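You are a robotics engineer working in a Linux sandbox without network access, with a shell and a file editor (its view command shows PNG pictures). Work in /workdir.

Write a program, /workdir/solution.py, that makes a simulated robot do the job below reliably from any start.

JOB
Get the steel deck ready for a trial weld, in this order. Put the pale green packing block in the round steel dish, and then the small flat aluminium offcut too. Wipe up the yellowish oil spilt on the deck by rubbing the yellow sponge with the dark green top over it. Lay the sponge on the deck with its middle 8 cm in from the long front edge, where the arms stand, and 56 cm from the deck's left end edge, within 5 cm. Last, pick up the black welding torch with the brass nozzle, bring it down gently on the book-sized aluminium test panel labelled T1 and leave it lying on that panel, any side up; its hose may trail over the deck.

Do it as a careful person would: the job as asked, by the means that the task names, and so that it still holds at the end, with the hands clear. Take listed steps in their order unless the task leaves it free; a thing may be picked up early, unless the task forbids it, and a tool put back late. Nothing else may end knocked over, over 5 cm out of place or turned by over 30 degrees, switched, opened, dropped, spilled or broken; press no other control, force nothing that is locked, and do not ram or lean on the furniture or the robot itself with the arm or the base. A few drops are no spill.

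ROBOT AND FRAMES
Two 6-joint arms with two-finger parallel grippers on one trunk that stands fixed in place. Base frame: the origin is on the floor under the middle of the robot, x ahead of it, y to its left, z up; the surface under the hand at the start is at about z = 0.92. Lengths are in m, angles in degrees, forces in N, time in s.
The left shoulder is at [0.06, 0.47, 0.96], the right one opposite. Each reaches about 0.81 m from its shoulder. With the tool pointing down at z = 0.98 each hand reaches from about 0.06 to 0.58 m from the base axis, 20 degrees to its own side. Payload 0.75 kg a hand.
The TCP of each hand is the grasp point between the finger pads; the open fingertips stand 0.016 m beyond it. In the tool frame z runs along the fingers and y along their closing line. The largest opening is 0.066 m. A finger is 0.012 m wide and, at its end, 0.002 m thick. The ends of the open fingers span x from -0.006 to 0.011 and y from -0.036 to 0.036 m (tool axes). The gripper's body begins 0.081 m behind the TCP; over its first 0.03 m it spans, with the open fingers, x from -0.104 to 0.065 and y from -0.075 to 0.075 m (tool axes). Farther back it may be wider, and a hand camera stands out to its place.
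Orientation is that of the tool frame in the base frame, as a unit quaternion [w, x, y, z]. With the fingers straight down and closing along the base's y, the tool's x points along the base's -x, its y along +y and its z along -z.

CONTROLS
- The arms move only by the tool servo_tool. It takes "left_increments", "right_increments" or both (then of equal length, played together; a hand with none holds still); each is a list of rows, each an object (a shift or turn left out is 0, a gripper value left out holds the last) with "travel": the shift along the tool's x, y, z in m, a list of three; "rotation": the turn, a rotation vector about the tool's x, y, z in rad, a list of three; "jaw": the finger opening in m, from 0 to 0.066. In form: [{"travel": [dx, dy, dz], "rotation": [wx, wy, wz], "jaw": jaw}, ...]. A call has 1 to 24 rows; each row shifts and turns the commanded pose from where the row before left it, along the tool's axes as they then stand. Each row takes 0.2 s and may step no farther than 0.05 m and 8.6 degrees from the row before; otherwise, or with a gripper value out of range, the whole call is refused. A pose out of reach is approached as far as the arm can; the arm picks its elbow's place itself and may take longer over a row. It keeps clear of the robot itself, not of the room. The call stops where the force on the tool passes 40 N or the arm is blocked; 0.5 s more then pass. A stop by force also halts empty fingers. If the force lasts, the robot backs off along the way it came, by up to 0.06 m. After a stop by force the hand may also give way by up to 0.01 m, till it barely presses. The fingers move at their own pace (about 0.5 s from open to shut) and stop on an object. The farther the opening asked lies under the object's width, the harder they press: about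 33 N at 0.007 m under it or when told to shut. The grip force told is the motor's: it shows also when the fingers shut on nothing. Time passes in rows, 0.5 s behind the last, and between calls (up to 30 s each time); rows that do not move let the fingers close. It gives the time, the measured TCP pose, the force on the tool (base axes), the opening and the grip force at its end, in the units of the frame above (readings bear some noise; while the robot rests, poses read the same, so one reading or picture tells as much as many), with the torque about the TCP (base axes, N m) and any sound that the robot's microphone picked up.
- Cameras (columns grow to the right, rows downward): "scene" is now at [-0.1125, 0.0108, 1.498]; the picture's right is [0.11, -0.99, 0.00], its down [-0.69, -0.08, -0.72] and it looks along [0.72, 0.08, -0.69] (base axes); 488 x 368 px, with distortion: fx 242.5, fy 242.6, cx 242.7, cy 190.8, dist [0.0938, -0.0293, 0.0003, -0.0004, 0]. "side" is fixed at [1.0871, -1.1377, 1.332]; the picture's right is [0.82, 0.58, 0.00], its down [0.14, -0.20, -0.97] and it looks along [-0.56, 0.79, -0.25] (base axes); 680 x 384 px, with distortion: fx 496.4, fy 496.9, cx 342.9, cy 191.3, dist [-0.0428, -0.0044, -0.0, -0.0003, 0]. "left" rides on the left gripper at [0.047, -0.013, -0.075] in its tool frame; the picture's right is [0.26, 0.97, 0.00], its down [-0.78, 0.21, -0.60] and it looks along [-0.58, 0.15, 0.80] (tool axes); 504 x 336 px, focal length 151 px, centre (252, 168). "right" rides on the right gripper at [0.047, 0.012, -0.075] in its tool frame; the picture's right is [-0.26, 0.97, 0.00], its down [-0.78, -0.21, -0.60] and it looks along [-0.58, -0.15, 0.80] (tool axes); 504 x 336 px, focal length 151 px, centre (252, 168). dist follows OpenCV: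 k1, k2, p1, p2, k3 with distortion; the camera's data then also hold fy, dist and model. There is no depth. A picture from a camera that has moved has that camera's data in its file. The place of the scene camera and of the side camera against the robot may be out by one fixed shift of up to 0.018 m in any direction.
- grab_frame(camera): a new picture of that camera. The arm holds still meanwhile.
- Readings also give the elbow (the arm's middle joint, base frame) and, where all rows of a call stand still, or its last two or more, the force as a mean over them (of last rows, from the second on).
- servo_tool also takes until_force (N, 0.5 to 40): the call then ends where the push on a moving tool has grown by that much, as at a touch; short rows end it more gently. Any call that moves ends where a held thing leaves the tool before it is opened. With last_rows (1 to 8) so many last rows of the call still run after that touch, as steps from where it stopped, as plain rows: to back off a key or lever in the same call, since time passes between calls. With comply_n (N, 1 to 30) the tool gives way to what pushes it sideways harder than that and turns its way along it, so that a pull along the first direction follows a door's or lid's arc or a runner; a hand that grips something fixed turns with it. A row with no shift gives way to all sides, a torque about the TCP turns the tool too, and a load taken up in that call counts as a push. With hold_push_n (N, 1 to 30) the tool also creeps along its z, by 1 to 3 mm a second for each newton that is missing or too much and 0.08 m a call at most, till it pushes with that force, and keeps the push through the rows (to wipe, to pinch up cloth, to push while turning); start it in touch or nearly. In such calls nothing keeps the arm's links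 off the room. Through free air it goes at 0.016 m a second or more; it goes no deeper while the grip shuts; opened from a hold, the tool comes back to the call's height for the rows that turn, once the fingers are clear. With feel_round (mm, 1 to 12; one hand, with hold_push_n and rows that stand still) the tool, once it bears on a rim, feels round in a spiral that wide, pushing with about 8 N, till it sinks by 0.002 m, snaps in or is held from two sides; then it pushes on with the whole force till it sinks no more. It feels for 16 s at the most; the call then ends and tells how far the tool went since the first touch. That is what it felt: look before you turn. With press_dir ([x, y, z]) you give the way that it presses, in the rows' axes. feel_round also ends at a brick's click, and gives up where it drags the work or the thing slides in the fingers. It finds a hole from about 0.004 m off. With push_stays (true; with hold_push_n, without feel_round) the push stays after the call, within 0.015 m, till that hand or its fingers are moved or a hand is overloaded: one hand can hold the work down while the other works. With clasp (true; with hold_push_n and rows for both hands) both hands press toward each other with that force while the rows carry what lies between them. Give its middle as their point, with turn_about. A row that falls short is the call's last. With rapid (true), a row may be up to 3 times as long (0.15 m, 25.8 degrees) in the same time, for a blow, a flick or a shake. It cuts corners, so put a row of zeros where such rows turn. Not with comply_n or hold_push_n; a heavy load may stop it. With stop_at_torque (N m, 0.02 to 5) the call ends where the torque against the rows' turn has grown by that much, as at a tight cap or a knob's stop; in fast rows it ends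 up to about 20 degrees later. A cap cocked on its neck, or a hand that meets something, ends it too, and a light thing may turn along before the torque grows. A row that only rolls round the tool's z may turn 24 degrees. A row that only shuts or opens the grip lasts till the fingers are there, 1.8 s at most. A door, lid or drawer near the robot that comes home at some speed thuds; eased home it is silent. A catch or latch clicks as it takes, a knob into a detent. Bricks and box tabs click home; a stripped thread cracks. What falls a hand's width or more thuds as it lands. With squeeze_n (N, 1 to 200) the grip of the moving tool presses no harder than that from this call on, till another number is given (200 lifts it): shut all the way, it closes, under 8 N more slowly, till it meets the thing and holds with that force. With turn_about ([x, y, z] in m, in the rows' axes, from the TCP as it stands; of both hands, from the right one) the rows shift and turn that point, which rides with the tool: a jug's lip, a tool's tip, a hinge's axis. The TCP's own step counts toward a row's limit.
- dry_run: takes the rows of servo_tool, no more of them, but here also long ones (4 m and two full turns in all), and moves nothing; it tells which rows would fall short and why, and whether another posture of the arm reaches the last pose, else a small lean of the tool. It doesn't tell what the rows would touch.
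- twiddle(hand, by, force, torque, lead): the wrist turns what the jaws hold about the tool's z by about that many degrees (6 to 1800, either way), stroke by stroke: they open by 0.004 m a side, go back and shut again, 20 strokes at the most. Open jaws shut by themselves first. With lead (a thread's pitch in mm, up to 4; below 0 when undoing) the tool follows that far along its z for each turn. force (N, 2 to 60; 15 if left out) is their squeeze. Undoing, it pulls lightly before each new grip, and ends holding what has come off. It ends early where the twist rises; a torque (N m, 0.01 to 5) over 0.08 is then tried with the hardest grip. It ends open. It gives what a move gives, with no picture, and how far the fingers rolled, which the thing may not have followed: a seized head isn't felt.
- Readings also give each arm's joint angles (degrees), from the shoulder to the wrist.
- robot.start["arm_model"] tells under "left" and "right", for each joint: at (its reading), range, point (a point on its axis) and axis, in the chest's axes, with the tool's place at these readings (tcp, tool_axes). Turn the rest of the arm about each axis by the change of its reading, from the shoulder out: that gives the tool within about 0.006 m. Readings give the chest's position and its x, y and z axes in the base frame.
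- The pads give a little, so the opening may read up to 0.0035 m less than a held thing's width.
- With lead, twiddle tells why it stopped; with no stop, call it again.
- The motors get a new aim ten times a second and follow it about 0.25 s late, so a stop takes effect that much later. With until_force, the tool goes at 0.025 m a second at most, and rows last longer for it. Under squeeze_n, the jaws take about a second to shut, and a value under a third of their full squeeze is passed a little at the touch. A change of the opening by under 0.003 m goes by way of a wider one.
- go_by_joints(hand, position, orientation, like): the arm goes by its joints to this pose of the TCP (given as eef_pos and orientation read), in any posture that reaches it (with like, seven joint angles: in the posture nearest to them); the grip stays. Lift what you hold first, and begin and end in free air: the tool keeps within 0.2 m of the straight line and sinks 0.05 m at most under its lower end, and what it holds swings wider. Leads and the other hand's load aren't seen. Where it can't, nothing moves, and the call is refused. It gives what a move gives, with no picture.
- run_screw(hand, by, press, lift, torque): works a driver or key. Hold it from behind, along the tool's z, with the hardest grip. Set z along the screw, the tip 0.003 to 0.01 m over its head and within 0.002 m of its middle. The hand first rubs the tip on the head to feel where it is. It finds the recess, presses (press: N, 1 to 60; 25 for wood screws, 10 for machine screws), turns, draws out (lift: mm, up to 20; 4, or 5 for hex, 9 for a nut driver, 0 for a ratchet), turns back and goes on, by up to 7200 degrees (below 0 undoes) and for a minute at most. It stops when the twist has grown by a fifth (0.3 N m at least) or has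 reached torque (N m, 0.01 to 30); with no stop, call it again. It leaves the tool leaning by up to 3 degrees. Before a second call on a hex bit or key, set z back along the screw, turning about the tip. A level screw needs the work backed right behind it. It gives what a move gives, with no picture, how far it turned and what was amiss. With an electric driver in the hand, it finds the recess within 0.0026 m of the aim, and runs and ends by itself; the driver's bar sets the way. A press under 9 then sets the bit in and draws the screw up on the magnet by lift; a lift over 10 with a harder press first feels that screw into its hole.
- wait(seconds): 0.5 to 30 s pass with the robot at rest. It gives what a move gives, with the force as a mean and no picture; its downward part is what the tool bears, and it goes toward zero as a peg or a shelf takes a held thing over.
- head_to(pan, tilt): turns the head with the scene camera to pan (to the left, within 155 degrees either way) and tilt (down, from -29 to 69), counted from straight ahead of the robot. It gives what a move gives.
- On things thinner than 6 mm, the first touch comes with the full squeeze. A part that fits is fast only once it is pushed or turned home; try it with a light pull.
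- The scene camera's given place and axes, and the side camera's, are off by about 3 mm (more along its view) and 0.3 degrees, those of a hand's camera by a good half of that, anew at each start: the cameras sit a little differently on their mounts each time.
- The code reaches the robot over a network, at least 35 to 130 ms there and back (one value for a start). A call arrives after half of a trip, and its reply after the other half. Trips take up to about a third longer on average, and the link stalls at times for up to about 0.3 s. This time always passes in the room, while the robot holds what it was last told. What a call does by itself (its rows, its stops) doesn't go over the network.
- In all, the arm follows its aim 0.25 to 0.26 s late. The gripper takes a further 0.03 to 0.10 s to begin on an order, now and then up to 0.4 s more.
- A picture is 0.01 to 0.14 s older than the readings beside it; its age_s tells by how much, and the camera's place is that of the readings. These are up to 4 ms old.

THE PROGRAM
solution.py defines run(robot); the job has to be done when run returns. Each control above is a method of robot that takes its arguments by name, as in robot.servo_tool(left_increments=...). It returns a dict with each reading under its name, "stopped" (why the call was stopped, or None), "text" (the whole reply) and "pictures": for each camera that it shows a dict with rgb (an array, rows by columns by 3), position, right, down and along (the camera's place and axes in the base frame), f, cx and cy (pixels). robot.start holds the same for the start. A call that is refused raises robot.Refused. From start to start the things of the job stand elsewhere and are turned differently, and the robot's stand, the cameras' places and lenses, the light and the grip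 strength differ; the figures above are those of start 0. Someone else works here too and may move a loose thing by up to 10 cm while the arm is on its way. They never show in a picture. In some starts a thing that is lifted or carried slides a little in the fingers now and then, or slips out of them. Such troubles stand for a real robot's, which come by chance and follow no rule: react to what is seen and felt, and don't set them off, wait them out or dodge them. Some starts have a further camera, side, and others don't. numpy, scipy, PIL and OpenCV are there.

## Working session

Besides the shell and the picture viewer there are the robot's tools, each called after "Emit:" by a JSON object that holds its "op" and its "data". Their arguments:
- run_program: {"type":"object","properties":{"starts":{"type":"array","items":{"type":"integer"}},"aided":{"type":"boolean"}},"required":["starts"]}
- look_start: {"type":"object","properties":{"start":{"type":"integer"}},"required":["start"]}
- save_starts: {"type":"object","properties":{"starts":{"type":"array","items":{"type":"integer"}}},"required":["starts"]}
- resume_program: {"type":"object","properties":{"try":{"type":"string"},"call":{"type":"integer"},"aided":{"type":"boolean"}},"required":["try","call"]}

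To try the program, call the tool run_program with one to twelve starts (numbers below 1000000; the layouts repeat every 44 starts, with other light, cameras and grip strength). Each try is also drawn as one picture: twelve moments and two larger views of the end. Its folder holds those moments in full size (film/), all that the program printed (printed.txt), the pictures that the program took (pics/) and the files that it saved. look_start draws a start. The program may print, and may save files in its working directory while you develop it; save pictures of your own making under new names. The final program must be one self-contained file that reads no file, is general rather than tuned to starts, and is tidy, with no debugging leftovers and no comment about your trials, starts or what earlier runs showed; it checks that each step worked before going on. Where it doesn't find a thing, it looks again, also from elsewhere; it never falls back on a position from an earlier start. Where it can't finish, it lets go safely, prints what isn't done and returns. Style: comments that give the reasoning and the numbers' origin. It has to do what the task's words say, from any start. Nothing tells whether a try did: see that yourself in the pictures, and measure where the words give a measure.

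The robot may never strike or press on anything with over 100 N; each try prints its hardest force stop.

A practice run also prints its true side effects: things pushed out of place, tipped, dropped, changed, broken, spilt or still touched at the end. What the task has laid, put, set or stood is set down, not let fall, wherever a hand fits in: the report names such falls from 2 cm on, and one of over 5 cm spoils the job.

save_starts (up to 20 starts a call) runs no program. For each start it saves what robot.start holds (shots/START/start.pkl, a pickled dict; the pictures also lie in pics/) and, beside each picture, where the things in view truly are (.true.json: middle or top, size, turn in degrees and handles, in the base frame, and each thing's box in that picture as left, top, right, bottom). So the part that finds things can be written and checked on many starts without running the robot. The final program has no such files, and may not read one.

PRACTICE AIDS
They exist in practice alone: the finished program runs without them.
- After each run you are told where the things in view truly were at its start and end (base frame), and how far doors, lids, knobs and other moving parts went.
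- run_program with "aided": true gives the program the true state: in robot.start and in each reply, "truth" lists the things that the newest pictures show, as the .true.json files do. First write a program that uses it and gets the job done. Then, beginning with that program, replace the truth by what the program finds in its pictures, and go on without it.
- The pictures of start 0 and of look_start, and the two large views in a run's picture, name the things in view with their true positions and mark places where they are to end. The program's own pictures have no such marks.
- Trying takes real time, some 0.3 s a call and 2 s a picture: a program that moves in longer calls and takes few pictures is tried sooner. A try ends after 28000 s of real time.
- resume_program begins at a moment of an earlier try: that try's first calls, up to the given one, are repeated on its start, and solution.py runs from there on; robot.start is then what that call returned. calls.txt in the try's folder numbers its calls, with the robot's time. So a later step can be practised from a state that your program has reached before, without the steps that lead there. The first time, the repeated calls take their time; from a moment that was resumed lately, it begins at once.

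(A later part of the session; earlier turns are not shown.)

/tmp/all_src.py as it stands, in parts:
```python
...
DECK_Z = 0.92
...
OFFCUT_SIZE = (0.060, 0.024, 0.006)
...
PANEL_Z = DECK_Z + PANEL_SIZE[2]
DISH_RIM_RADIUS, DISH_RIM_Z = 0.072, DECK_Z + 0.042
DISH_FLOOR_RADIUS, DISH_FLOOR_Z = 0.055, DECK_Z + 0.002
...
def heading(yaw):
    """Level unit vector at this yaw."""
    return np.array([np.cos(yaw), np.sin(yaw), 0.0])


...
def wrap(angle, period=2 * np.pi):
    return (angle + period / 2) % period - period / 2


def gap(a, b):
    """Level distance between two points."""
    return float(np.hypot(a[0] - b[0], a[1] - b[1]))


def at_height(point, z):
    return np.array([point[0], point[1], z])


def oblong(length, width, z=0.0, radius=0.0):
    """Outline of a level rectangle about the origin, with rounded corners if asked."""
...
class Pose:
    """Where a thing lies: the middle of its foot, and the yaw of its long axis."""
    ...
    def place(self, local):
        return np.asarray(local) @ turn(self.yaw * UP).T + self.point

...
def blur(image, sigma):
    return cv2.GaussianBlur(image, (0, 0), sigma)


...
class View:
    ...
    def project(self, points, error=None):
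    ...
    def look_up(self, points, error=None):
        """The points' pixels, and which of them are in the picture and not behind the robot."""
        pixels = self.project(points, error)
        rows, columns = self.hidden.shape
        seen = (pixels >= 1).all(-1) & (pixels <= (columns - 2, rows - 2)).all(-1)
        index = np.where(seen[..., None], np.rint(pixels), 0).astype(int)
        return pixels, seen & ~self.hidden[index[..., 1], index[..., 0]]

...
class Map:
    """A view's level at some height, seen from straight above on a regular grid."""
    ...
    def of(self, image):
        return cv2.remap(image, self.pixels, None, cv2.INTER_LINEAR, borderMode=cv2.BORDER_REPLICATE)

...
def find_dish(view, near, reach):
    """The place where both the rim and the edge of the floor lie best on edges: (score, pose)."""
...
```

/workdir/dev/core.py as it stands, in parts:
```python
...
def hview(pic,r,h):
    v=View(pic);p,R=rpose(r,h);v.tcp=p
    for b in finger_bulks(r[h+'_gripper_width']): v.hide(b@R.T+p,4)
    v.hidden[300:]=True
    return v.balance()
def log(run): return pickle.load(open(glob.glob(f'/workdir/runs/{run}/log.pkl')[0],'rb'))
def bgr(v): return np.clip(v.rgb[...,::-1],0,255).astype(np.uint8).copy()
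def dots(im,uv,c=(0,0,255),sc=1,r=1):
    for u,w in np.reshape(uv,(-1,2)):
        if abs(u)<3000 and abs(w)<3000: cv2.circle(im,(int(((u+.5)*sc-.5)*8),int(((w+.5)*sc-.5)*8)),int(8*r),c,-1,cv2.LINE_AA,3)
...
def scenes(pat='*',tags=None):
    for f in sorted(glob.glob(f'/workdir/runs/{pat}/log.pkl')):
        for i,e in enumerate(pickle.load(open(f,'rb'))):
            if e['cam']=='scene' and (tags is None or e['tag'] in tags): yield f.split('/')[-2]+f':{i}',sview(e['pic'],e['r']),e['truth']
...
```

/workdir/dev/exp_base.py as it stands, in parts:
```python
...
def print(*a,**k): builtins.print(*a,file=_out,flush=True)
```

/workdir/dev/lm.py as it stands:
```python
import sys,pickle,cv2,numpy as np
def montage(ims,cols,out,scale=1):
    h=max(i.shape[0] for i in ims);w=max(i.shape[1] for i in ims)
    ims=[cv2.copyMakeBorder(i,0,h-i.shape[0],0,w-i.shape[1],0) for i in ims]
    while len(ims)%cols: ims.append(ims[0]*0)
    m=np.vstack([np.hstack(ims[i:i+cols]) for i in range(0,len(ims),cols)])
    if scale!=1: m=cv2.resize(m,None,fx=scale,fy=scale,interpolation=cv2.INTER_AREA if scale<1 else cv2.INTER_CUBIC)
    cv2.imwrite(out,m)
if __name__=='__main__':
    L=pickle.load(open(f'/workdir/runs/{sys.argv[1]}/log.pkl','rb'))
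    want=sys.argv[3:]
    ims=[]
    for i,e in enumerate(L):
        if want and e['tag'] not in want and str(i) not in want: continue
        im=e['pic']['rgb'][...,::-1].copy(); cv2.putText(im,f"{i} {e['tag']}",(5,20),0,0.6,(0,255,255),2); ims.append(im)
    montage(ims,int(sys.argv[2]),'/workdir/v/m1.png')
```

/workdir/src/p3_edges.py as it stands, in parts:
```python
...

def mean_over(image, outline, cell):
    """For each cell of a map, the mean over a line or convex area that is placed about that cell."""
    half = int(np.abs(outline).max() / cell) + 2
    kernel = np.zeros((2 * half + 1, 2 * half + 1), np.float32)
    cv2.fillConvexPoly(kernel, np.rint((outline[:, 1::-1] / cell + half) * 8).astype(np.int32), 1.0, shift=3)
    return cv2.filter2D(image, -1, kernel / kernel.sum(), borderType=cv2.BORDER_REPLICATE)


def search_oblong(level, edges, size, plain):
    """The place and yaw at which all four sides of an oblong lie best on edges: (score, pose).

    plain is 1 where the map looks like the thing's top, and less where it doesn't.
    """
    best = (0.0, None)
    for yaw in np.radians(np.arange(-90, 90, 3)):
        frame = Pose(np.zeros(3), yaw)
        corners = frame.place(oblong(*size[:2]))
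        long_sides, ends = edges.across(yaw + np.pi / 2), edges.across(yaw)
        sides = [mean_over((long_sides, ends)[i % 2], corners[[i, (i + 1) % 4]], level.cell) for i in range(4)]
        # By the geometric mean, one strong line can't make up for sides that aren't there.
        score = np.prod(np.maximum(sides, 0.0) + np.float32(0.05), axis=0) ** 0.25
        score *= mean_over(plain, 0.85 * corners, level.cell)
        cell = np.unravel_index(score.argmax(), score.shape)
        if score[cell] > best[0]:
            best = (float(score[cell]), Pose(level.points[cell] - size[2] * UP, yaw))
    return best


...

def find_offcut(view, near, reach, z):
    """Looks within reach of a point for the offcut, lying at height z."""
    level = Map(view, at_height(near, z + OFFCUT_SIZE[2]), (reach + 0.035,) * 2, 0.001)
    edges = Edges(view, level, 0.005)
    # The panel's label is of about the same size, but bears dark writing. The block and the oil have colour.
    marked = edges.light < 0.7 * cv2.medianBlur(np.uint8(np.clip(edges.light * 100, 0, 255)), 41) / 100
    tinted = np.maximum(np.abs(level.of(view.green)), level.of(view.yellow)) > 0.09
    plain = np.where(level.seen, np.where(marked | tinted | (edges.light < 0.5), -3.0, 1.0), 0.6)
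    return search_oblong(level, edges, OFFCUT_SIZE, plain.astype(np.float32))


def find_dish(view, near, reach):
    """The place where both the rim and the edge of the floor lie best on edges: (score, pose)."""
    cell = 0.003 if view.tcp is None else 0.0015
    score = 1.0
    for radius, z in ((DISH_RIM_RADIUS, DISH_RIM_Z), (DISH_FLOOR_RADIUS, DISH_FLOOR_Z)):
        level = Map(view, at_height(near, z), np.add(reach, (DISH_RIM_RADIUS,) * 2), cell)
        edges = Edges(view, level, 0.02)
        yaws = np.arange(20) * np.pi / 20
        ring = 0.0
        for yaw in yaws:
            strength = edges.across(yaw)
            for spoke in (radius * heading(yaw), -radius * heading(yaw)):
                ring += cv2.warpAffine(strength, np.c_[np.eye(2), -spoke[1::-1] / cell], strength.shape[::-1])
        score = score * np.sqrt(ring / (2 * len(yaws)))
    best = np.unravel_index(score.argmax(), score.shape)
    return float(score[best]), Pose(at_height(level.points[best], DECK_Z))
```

View /workdir/v/m1.png

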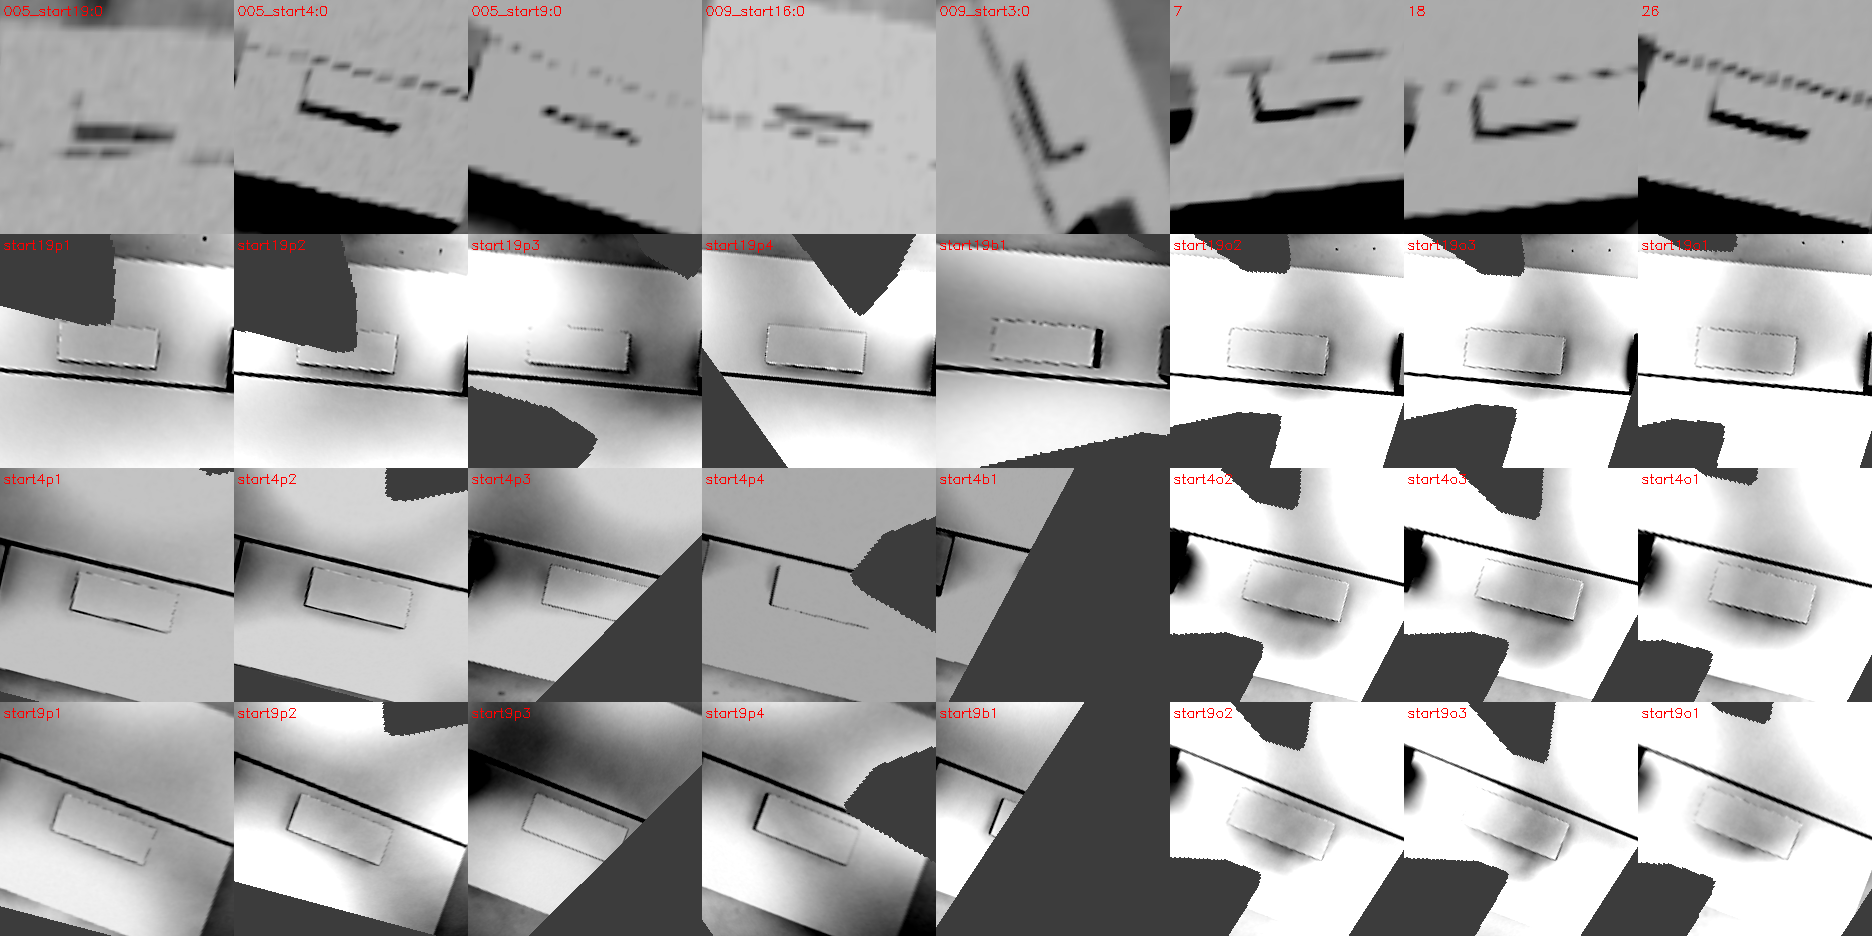

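```bash
cd /workdir && python3 - <<'EOF'
s=open('src/p3_edges.py').read()
s=s.replace('''def mean_over(''','''class Hairlines:
    """The thin dark lines of a map, and the dark flanks of its steps; soft shadows don't count."""

    def __init__(self, view, level, faint):
        self.light = level.of(view.light)
        shade = blur(np.log(np.maximum(self.light, 0.05)), 0.9)
        self.bend = [cv2.Sobel(shade, -1, dx, dy) / (4 * faint) for dx, dy in ((0, 2), (1, 1), (2, 0))]
        self.seen = level.seen

    def across(self, yaw):
        """Up to 1 on a line across this direction. Grain gives either sign and cancels along a side."""
        cos, sin = np.float32([np.cos(yaw), np.sin(yaw)])
        bend = self.bend[0] * cos ** 2 + self.bend[1] * 2 * cos * sin + self.bend[2] * sin ** 2
        return np.where(self.seen, np.clip(bend, -1, 1), np.float32(0.1))


def mean_over(''')
s=s.replace('''        # By the geometric mean, one strong line can't make up for sides that aren't there.
''','''        # A cell's slack allows for a scale error. By the geometric mean, one
        # strong line can't make up for sides that aren't there.
        sides = [cv2.dilate(side, np.ones((3, 3))) for side in sides]
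''')
a=s.index('def find_offcut'); b=s.index('def find_dish')
s=s[:a]+'''def find_offcut(view, near, reach, z):
    """Looks from a hand, within reach of a point, for the offcut lying at height z: (score, pose)."""
    level = Map(view, at_height(near, z + OFFCUT_SIZE[2]), (reach + 0.035,) * 2, 0.001)
    lines = Hairlines(view, level, 0.008)
    # The panel's label is of about the same size, but bears dark writing. The block and the oil have colour.
    marked = lines.light < 0.8 * cv2.medianBlur(np.uint8(np.clip(lines.light * 100, 0, 255)), 21) / 100
    tinted = np.maximum(np.abs(level.of(view.green)), level.of(view.yellow)) > 0.09
    plain = np.where(level.seen, np.where(marked | tinted | (lines.light < 0.5), -8.0, 1.0), 0.6)
    return search_oblong(level, lines, OFFCUT_SIZE, plain.astype(np.float32))


'''+s[b:]
open('src/p3_edges.py','w').write(s)
EOF
cd dev && cat > t15.py <<'EOF'
from core import *
import time
for f in ['005_start19','005_start4','005_start9','006_start4','008_start19']:
    for i,e in enumerate(log(f)):
        if e['cam']=='scene' or e['tag'] not in('p1','p2','p3','p4','p5','b1','b2','o1','o2','o3','hover'): continue
        v=hview(e['pic'],e['r'],e['cam']);T=e['truth'];c=np.array(T['aluminium offcut']['centre'])
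        if gap(c,v.tcp)>.2 or c[2]<.94: continue
        t=time.time();s,p=find_offcut(v,c+(.02,-.02,0),.12,PANEL_Z);t=time.time()-t
        s2,p2=find_offcut(v,c+(.02,-.02,0),.12,DECK_Z)
        print(f,i,e['tag'],((v.tcp-c)*1000).round(),'seen %.1f'%v.look_up(Pose(c,np.radians(T['aluminium offcut']['yaw'])).place(oblong(.06,.024)))[1].mean(),round(s,2),((p.point-c)[:2]*1000).round().tolist(),round(np.degrees(wrap(p.yaw-np.radians(T['aluminium offcut']['yaw']),np.pi))),'deck',round(s2,2))
EOF
python3 t15.py
```

```text
005_start19 2 p1 [-25. -54. 157.] seen 1.0 0.84 [3.0, 6.0] -3 deck 0.63
005_start19 3 p2 [-22. -49.  99.] seen 0.8 0.63 [173.0, -91.0] 9 deck 0.48
005_start19 4 p3 [-23. -48.  95.] seen 1.0 0.79 [2.0, 3.0] -3 deck 0.57
005_start19 5 p4 [-23. -48.  95.] seen 1.0 0.99 [2.0, 2.0] -3 deck 0.61
005_start19 6 p5 [-21. -47.  90.] seen 1.0 0.96 [4.0, 4.0] -3 deck 0.64
005_start19 7 b1 [  -8. -110.   96.] seen 1.0 0.93 [5.0, 5.0] -3 deck 0.64
005_start19 8 b2 [  -5. -110.   61.] seen 1.0 0.86 [6.0, 3.0] -3 deck 0.52
005_start19 9 o2 [-1. -3. 58.] seen 1.0 0.94 [0.0, 5.0] -3 deck 0.54
005_start19 10 o3 [ 2.  0. 48.] seen 1.0 1.01 [0.0, 4.0] -3 deck 0.55
005_start19 11 o1 [ 1. -0. 88.] seen 1.0 0.99 [0.0, 4.0] -3 deck 0.68
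005_start4 2 p1 [ 26.  42. 156.] seen 1.0 0.95 [-10.0, -4.0] 1 deck 0.65
005_start4 3 p2 [ 30.  45. 100.] seen 1.0 0.94 [-8.0, -5.0] 1 deck 0.42
005_start4 4 p3 [30. 45. 97.] seen 0.8 0.61 [-5.0, -5.0] 1 deck 0.53
005_start4 5 p4 [31. 44. 97.] seen 0.8 0.43 [124.0, -163.0] 19 deck 0.41
005_start4 6 p5 [32. 46. 92.] seen 1.0 0.92 [-8.0, -5.0] 1 deck 0.6
005_start4 7 b1 [ 24. 104.  97.] seen 0.5 0.43 [-73.0, 85.0] -80 deck 0.46
005_start4 8 b2 [ 26. 106.  61.] seen 0.2 0.44 [-69.0, 103.0] -86 deck 0.39
005_start4 9 o2 [ 1.  3. 53.] seen 1.0 0.95 [-4.0, -6.0] 1 deck 0.52
005_start4 10 o3 [ 0.  1. 42.] seen 1.0 0.97 [-3.0, -6.0] 1 deck 0.47
005_start4 11 o1 [-1.  1. 87.] seen 1.0 0.92 [-5.0, -6.0] -2 deck 0.55
005_start9 2 p1 [ 34.  37. 152.] seen 1.0 1.0 [-7.0, 7.0] -3 deck 0.71
005_start9 3 p2 [37. 42. 83.] seen 1.0 1.0 [-7.0, 6.0] -3 deck 0.55
005_start9 4 p3 [37. 43. 81.] seen 0.8 0.85 [-6.0, 6.0] -3 deck 0.59
005_start9 5 p4 [35. 42. 82.] seen 0.8 0.95 [-6.0, 6.0] -3 deck 0.66
005_start9 6 p5 [36. 43. 84.] seen 1.0 0.78 [-7.0, 9.0] -3 deck 0.53
005_start9 7 b1 [ 36. 102.  91.] seen 0.5 0.46 [172.0, 26.0] -72 deck 0.49
005_start9 8 b2 [ 35. 104.  49.] seen 0.0 0.46 [-56.0, 122.0] -72 deck 0.49
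005_start9 9 o2 [ 2.  6. 45.] seen 1.0 1.01 [-3.0, 3.0] -3 deck 0.58
005_start9 10 o3 [ 1.  3. 33.] seen 1.0 1.02 [-2.0, 3.0] -3 deck 0.52
005_start9 11 o1 [ 0.  1. 80.] seen 1.0 0.88 [-2.0, 3.0] -3 deck 0.49
006_start4 1 hover [ 25. 106.  49.] seen 0.0 0.45 [-68.0, 96.0] -83 deck 0.41
006_start4 8 hover [ 1. -0. 50.] seen 1.0 0.98 [-4.0, -6.0] 1 deck 0.49
008_start19 1 hover [  -6. -110.   50.] seen 1.0 0.83 [6.0, 7.0] -3 deck 0.59
008_start19 4 hover [  -7. -112.   47.] seen 1.0 0.82 [5.0, 6.0] -3 deck 0.57
008_start19 7 hover [ -10. -111.   47.] seen 1.0 0.81 [6.0, 3.0] -2 deck 0.61
008_start19 10 hover [  -7. -111.   52.] seen 1.0 0.82 [5.0, 2.0] -2 deck 0.55
```

```bash
cd /workdir/dev && cat > t17.py <<'EOF'
from core import *
import time
ims=[]
for f in ['005_start19','005_start4','005_start9','006_start4']:
    for i,e in enumerate(log(f)):
        if e['cam']=='scene' or e['tag'] not in('d1','d2','over','left','set'): continue
        v=hview(e['pic'],e['r'],e['cam']);T=e['truth'];c=np.array(T['steel parts dish']['centre'])
        t=time.time();s,p=find_dish(v,c+(.02,-.02,0),(.12,.12));t=time.time()-t
        print(f,i,e['tag'],((v.tcp-c)*1000).round(),round(s,2),((p.point-c)[:2]*1000).round().tolist(),round(t,1))
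        im=bgr(v)
        for r,z in((DISH_RIM_RADIUS,DISH_RIM_Z),(DISH_FLOOR_RADIUS,DISH_FLOOR_Z)):
            dots(im,v.project(np.array([at_height(p.point,z)+r*heading(a) for a in np.arange(0,6.28,.1)])))
        ims.append(im)
montage(ims,4,'/workdir/v/m1.png')
EOF
python3 t17.py
```

```text
005_start19 14 d1 [ -3.   7. 142.] 0.47 [-10.0, -5.0] 0.0
005_start19 15 d2 [-0. -0. 88.] 0.41 [-3.0, -4.0] 0.0
005_start4 14 d1 [ -1.   2. 138.] 0.49 [-9.0, -1.0] 0.0
005_start4 15 d2 [ 1. -1. 66.] 0.41 [-3.0, 1.0] 0.0
005_start9 14 d1 [ -1.   2. 146.] 0.49 [-1.0, 14.0] 0.0
005_start9 15 d2 [-0. -1. 85.] 0.46 [1.0, 10.0] 0.0
006_start4 5 over [ -17. -214.   34.] 0.25 [140.0, -4.0] 0.0
006_start4 6 set [ -18. -214.   -3.] 0.26 [128.0, -19.0] 0.0
006_start4 7 left [ -18. -214.   44.] 0.27 [11.0, -14.0] 0.0
006_start4 12 over [ -17. -294.   35.] 0.21 [140.0, -16.0] 0.0
006_start4 13 set [ -18. -296.   -4.] 0.19 [148.0, -11.0] 0.0
006_start4 14 left [ -19. -296.   46.] 0.23 [136.0, -17.0] 0.1
```

View /workdir/v/m1.png

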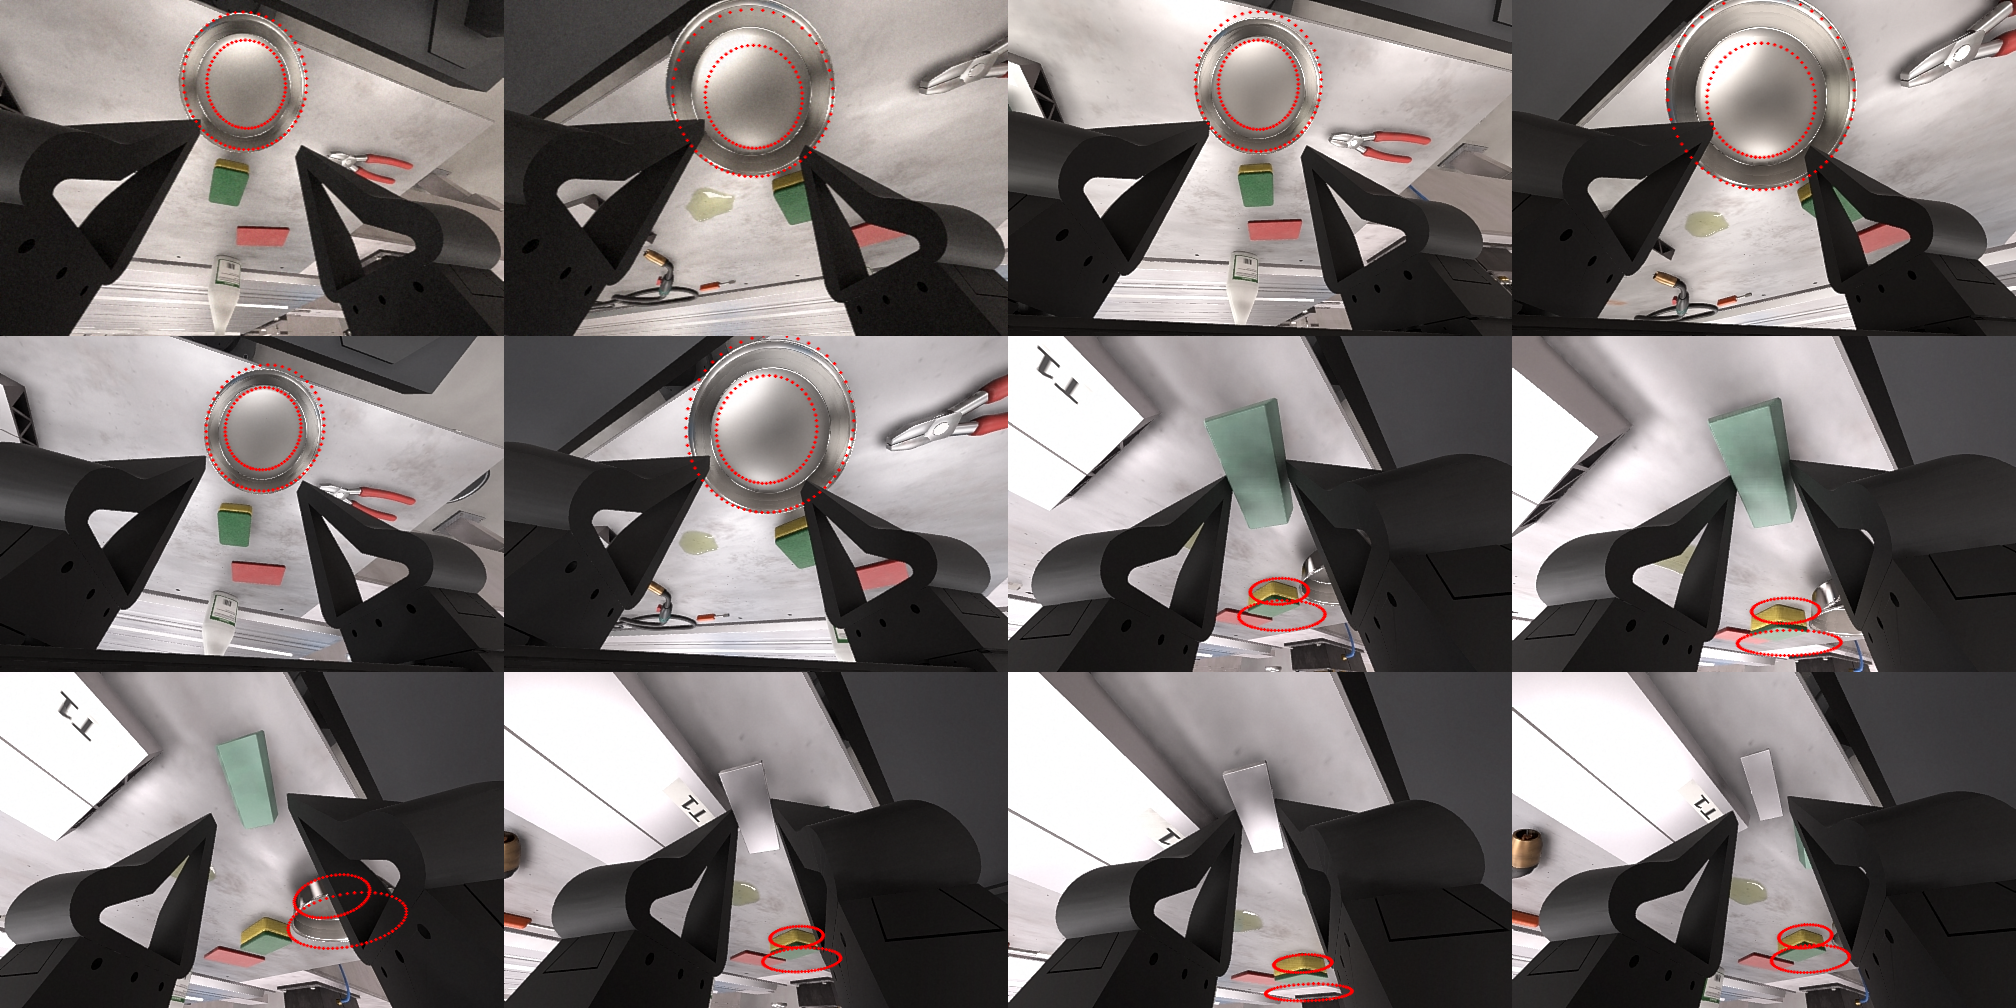

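```bash
cd /workdir/dev && cat > t18.py <<'EOF'
from core import *
import core
V=[]
for f in ['005_start19','005_start4','005_start9']:
    for i,e in enumerate(log(f)):
        if e['tag'] in('d1','d2'): V.append((hview(e['pic'],e['r'],e['cam']),np.array(e['truth']['steel parts dish']['centre'])))
S=[(v,np.array(T['steel parts dish']['centre'])) for n,v,T in scenes('00[59]*',['home'])]
for rr in(.070,.072,.074):
  for fr in(.055,.06,.063,.066):
    core.DISH_RIM_RADIUS=rr;core.DISH_FLOOR_RADIUS=fr
    print(rr,fr,np.array([find_dish(v,c,(.04,.04))[0] for v,c in V]),np.array([find_dish(v,c,(.04,.04))[0] for v,c in S]))
e=log('006_start4')[14];v=hview(e['pic'],e['r'],e['cam']);c=np.array(e['truth']['aluminium offcut']['centre'])
for z in(DECK_Z,PANEL_Z):
    s,p=find_offcut(v,c,.12,z);print(s,p.point-c,c)
EOF
python3 t18.py; grep -n "" ../runs/009_start16/out.txt | cut -c1-200 | sed -n 45,110p
```

```text
0.07 0.055 [0.471 0.405 0.511 0.398 0.509 0.467] [0.499 0.493 0.416 0.5   0.474]
0.07 0.06 [0.523 0.505 0.546 0.482 0.528 0.526] [0.533 0.492 0.477 0.51  0.479]
0.07 0.063 [0.521 0.501 0.518 0.497 0.506 0.513] [0.52  0.478 0.507 0.512 0.481]
0.07 0.066 [0.474 0.457 0.487 0.481 0.481 0.476] [0.493 0.473 0.534 0.502 0.487]
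0.072 0.055 [0.469 0.404 0.495 0.402 0.496 0.452] [0.489 0.505 0.413 0.501 0.484]
0.072 0.06 [0.535 0.499 0.549 0.498 0.557 0.541] [0.522 0.5   0.479 0.515 0.488]
0.072 0.063 [0.518 0.511 0.533 0.528 0.547 0.547] [0.511 0.486 0.517 0.516 0.487]
0.072 0.066 [0.504 0.485 0.499 0.492 0.495 0.483] [0.482 0.484 0.544 0.51  0.494]
0.074 0.055 [0.448 0.413 0.472 0.39  0.488 0.444] [0.474 0.506 0.405 0.489 0.485]
0.074 0.06 [0.53  0.491 0.566 0.493 0.562 0.522] [0.501 0.492 0.477 0.502 0.479]
0.074 0.063 [0.53  0.524 0.551 0.517 0.545 0.525] [0.492 0.477 0.52  0.502 0.476]
0.074 0.066 [0.507 0.508 0.495 0.475 0.481 0.456] [0.485 0.474 0.551 0.5   0.484]
1.0499999523162842 [-0.002 -0.012 -0.003] [ 0.287 -0.204  0.923]
0.6470646262168884 [-0.004 -0.013  0.019] [ 0.287 -0.204  0.923]
45:  #46 55.0 r6  [0.4504, -0.0818, 1.007] d[-2, -1, -4] t[-0.0, 0.8] F[-16, -14, -10] e53 w=0.023 g=25.1 
46:  #47 59.4 r19  [0.4007, -0.6945, 1.0141] d[1, 5, -6] t[1.5, 0.1] F[-15, 9, -8] e85 w=0.023 g=24.9 
47:  #48 61.1 r6  [0.4014, -0.6978, 0.9535] d[1, 2, 0] t[1.1, -0.4] F[3, -1, 7] e94 w=0.023 g=25.4 
48:  #49 61.9 r1  [0.4014, -0.6978, 0.949] d[1, 2, -1] t[1.1, -0.5] F[3, -1, 6] e95 w=0.023 g=24.7 
49:  #50 62.6 r1  [0.4013, -0.6976, 0.9456] d[1, 2, 0] t[1.0, -0.6] F[6, -3, 9] e95 w=0.023 g=24.6 
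50:  #51 63.4 r1  [0.4012, -0.6978, 0.9433] d[1, 2, 1] t[0.9, -0.7] F[3, -1, 11] e96 w=0.023 g=24.9 
51:  #52 64.1 r1  [0.4014, -0.6978, 0.9388] d[1, 2, 1] t[0.8, -0.8] F[3, 0, 11] e96 w=0.023 g=25.2 
52:  #53 64.8 r1  [0.4014, -0.6981, 0.9368] d[1, 2, 3] t[0.8, -0.8] F[4, -4, 16] e96 w=0.023 g=24.9 
53:  #54 65.6 r1  [0.4025, -0.6987, 0.9362] d[3, 1, 6] t[0.6, -1.2] F[1, -1, 20] e96 w=0.023 g=25.0 
54:  #55 66.3 r1  [0.4025, -0.6988, 0.9363] d[3, 1, 1] t[0.6, -1.2] F[2, 0, 13] e96 w=0.023 g=24.6 
55:  #56 67.3 r1 {'squeeze_n': 200} [0.4059, -0.6969, 0.9371] d[6, 3, 2] t[0.7, -1.8] F[6, -1, 11] e96 w=0.0365 g=0.1 
56:  #57 68.5 r3  [0.3993, -0.697, 0.9909] d[-1, 3, -24] t[2.8, 1.7] F[0, 1, -8] e87 w=0.0379 g=0.1 
57:  #58 70.8 r9  [0.2713, -0.4739, 1.1444] d[1, -4, -6] t[1.2, 1.1] F[1, -1, -9] e98 w=0.0379 g=0.0 
58:stretch 0.4583
59:  #59 73.4 l9  [0.5071, 0.2769, 1.0475] d[2, 5, 6] t[-0.4, -0.4] F[-1, 2, 6] e114 w=0.0 g=19.7 
60:  #60 75.4 l7  [0.6035, 0.2288, 0.9923] d[-2, 1, 1] t[-0.2, 0.0] F[-16, 7, -1] e94 w=0.0 g=19.5 
61:  #61 76.2 l1  [0.6133, 0.2245, 0.9832] d[-2, 2, 1] t[-0.0, 0.3] F[-15, 8, 0] e92 w=0.0 g=19.4 
62:  #62 PIC 1 left drag
63:  #63 77.0 l1  [0.616, 0.2231, 0.9791] d[1, 0, 7] t[-0.3, -0.3] F[2, -1, 6] e92 w=0.0 g=19.5 
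64:  #64 77.7 l1  [0.6161, 0.2226, 0.9755] d[1, 0, 8] t[-0.4, -0.3] F[3, -2, 6] e92 w=0.0 g=19.5 
65:  #65 78.5 l1  [0.6163, 0.2226, 0.971] d[1, 0, 7] t[-0.4, -0.5] F[2, -2, 7] e92 w=0.0 g=19.3 
66:  #66 79.2 l1  [0.6168, 0.2224, 0.9663] d[1, 0, 7] t[-0.3, -0.2] F[-1, 3, 5] e92 w=0.0 g=19.7 
67:  #67 80.0 l1  [0.6172, 0.2225, 0.9648] d[2, 0, 9] t[-0.4, -0.6] F[4, 0, 7] e92 w=0.0 g=19.2 
68:  #68 80.8 l1  [0.6174, 0.2224, 0.9624] d[2, 0, 11] t[-0.5, -0.8] F[1, -1, 9] e93 w=0.0 g=19.9 
69:  #69 81.5 l1  [0.6171, 0.2228, 0.9611] d[2, 0, 4] t[-0.4, -0.6] F[0, 1, 3] e93 w=0.0 g=19.7 
70:  #70 PIC 2 left drag
71:[0.636, 0.214, 0.936]
72:  #71 83.5 l15 {'hold_push_n': 4} [0.5738, 0.2385, 0.9352] d[68, -33, -22] t[-0.1, 0.2] F[19, -9, 0] e106 w=0.0 g=19.0 
73:  #72 PIC 3 left drag
74:[0.603, 0.221, 0.953]
75:  #73 84.5 l2  [0.5475, 0.253, 0.9972] d[1, 2, -8] t[0.4, 0.8] F[14, -5, -3] e108 w=0.0 g=19.2 
76:  #74 PIC 4 left drag
77:  #75 87.2 l10  [0.2672, 0.4727, 1.1434] d[-3, 3, -7] t[-0.8, 0.5] F[3, -1, -7] e99 w=0.0 g=19.0 
78:  #76 PIC 5 scene dragged
79:  #77 88.0 l0 {'position': [0.27, 0.47, 1.15]} [0.2684, 0.4707, 1.1471] d[-2, 1, -3] t[-0.3, 0.3] F[-8, 1, -9] e98 w=0.0 g=19.3 
80:, tilt: [-0.1, 47.9]
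81:  #78 89.4 l4  [0.4169, 0.4705, 1.1446] d[-3, 1, -5] t[-0.2, 0.8] F[-14, 0, -12] e70 w=0.0 g=19.5 
82:  #79 90.9 l4  [0.2741, 0.4704, 1.1441] d[4, 0, -6] t[-0.2, 1.3] F[12, -2, 7] e98 w=0.0 g=18.9 
83:stretch 0.5659
84:  #80 93.7 r11  [0.5516, -0.156, 1.0432] d[-1, -5, 1] t[0.4, 0.7] F[-21, -16, -9] e54 w=0.0499 g=0.0 
85:  #81 95.0 r4  [0.5888, -0.1515, 0.9769] d[-4, -1, 1] t[0.2, 0.8] F[-24, -16, -6] e51 w=0.0499 g=0.0 
86:  #82 95.8 r1  [0.6014, -0.1489, 0.9675] d[-4, 2, 1] t[0.3, 0.5] F[-26, -18, -7] e47 w=0.0499 g=0.2 
87:  #83 96.5 r1  [0.6035, -0.1507, 0.9663] d[-3, 2, 1] t[0.2, 0.5] F[-22, -16, -4] e47 w=0.0499 g=0.1 
88:  #84 PIC 6 right noz
89:  #85 97.5 r2  [0.6045, -0.1493, 0.9526] d[-2, 3, 5] t[0.6, 0.2] F[7, 6, 8] e50 w=0.0499 g=0.1 
90:  #86 98.3 r1  [0.6044, -0.1496, 0.9478] d[-2, 3, 5] t[0.6, 0.2] F[6, 6, 6] e51 w=0.0499 g=0.1 
91:  #87 99.0 r1  [0.6046, -0.1493, 0.9455] d[-2, 3, 6] t[0.6, 0.1] F[5, 4, 6] e51 w=0.0499 g=0.2 
92:  #88 99.8 r1  [0.6049, -0.1493, 0.9422] d[-2, 3, 7] t[0.6, 0.1] F[5, 4, 7] e52 w=0.0499 g=0.1 
93:  #89 100.5 r1  [0.605, -0.1491, 0.9418] d[-1, 3, 11] t[0.6, -0.3] F[14, 13, 16] e52 w=0.0504 g=1.6 
94:  #90 101.3 r1  [0.6048, -0.1493, 0.9418] d[-2, 3, 6] t[0.6, -0.3] F[-11, -7, 3] e52 w=0.0499 g=0.0 
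95:  #91 PIC 7 right noz
96:  #92 102.8 r1  [0.605, -0.1491, 0.9413] d[-1, 3, 5] t[0.7, -0.3] F[4, 4, 6] e52 w=0.0204 g=25.0 
97:  #93 PIC 8 right noz
98:T {'centre': [0.692, -0.243, 0.938], 'yaw': -89.0, 'tilt': 92, 'handles': [[0.759, -0.266, 0.941]]} [0.591, -0.154, 0.93]
99:  #94 105.1 r8  [0.5904, -0.1554, 0.955] d[-2, 1, -36] t[-1.1, 3.2] F[0, 0, -13] e50 w=0.0204 g=25.1 
100:  #95 PIC 9 right noz
101:T {'centre': [0.68, -0.247, 0.945], 'yaw': -87.0, 'tilt': 86, 'handles': [[0.747, -0.268, 0.942]]} [0.576, -0.16, 0.946]
102:  #96 108.3 r13  [0.4971, -0.1848, 0.9714] d[1, 0, -20] t[-0.6, 2.1] F[21, 14, -2] e85 w=0.0197 g=25.4 
103:  #97 PIC 10 right noz
104:  #98 PIC 11 scene pulled
105:T {'centre': [0.598, -0.265, 0.959], 'yaw': -78.0, 'tilt': 73, 'handles': [[0.665, -0.279, 0.945]]} [0.484, -0.191, 0.968]
106:  #99 109.2 r1  [0.4976, -0.1841, 0.9708] d[2, 1, -16] t[-0.5, 1.6] F[17, 13, -1] e85 w=0.0197 g=25.0 
107:  #100 109.9 r1  [0.4966, -0.1851, 0.967] d[1, 0, -16] t[-0.5, 1.6] F[18, 14, -1] e86 w=0.0194 g=24.9 
108:  #101 110.7 r1  [0.4965, -0.1849, 0.9651] d[0, 0, -14] t[-0.3, 1.5] F[17, 10, 0] e86 w=0.0194 g=25.3 
109:  #102 111.5 r1  [0.4964, -0.1848, 0.9627] d[0, 0, -12] t[-0.2, 1.3] F[16, 12, 0] e87 w=0.0194 g=24.9 
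110:  #103 112.2 r1  [0.4955, -0.1857, 0.9589] d[-1, -1, -12] t[-0.3, 1.1] F[16, 12, 0] e88 w=0.0194 g=24.5 
```

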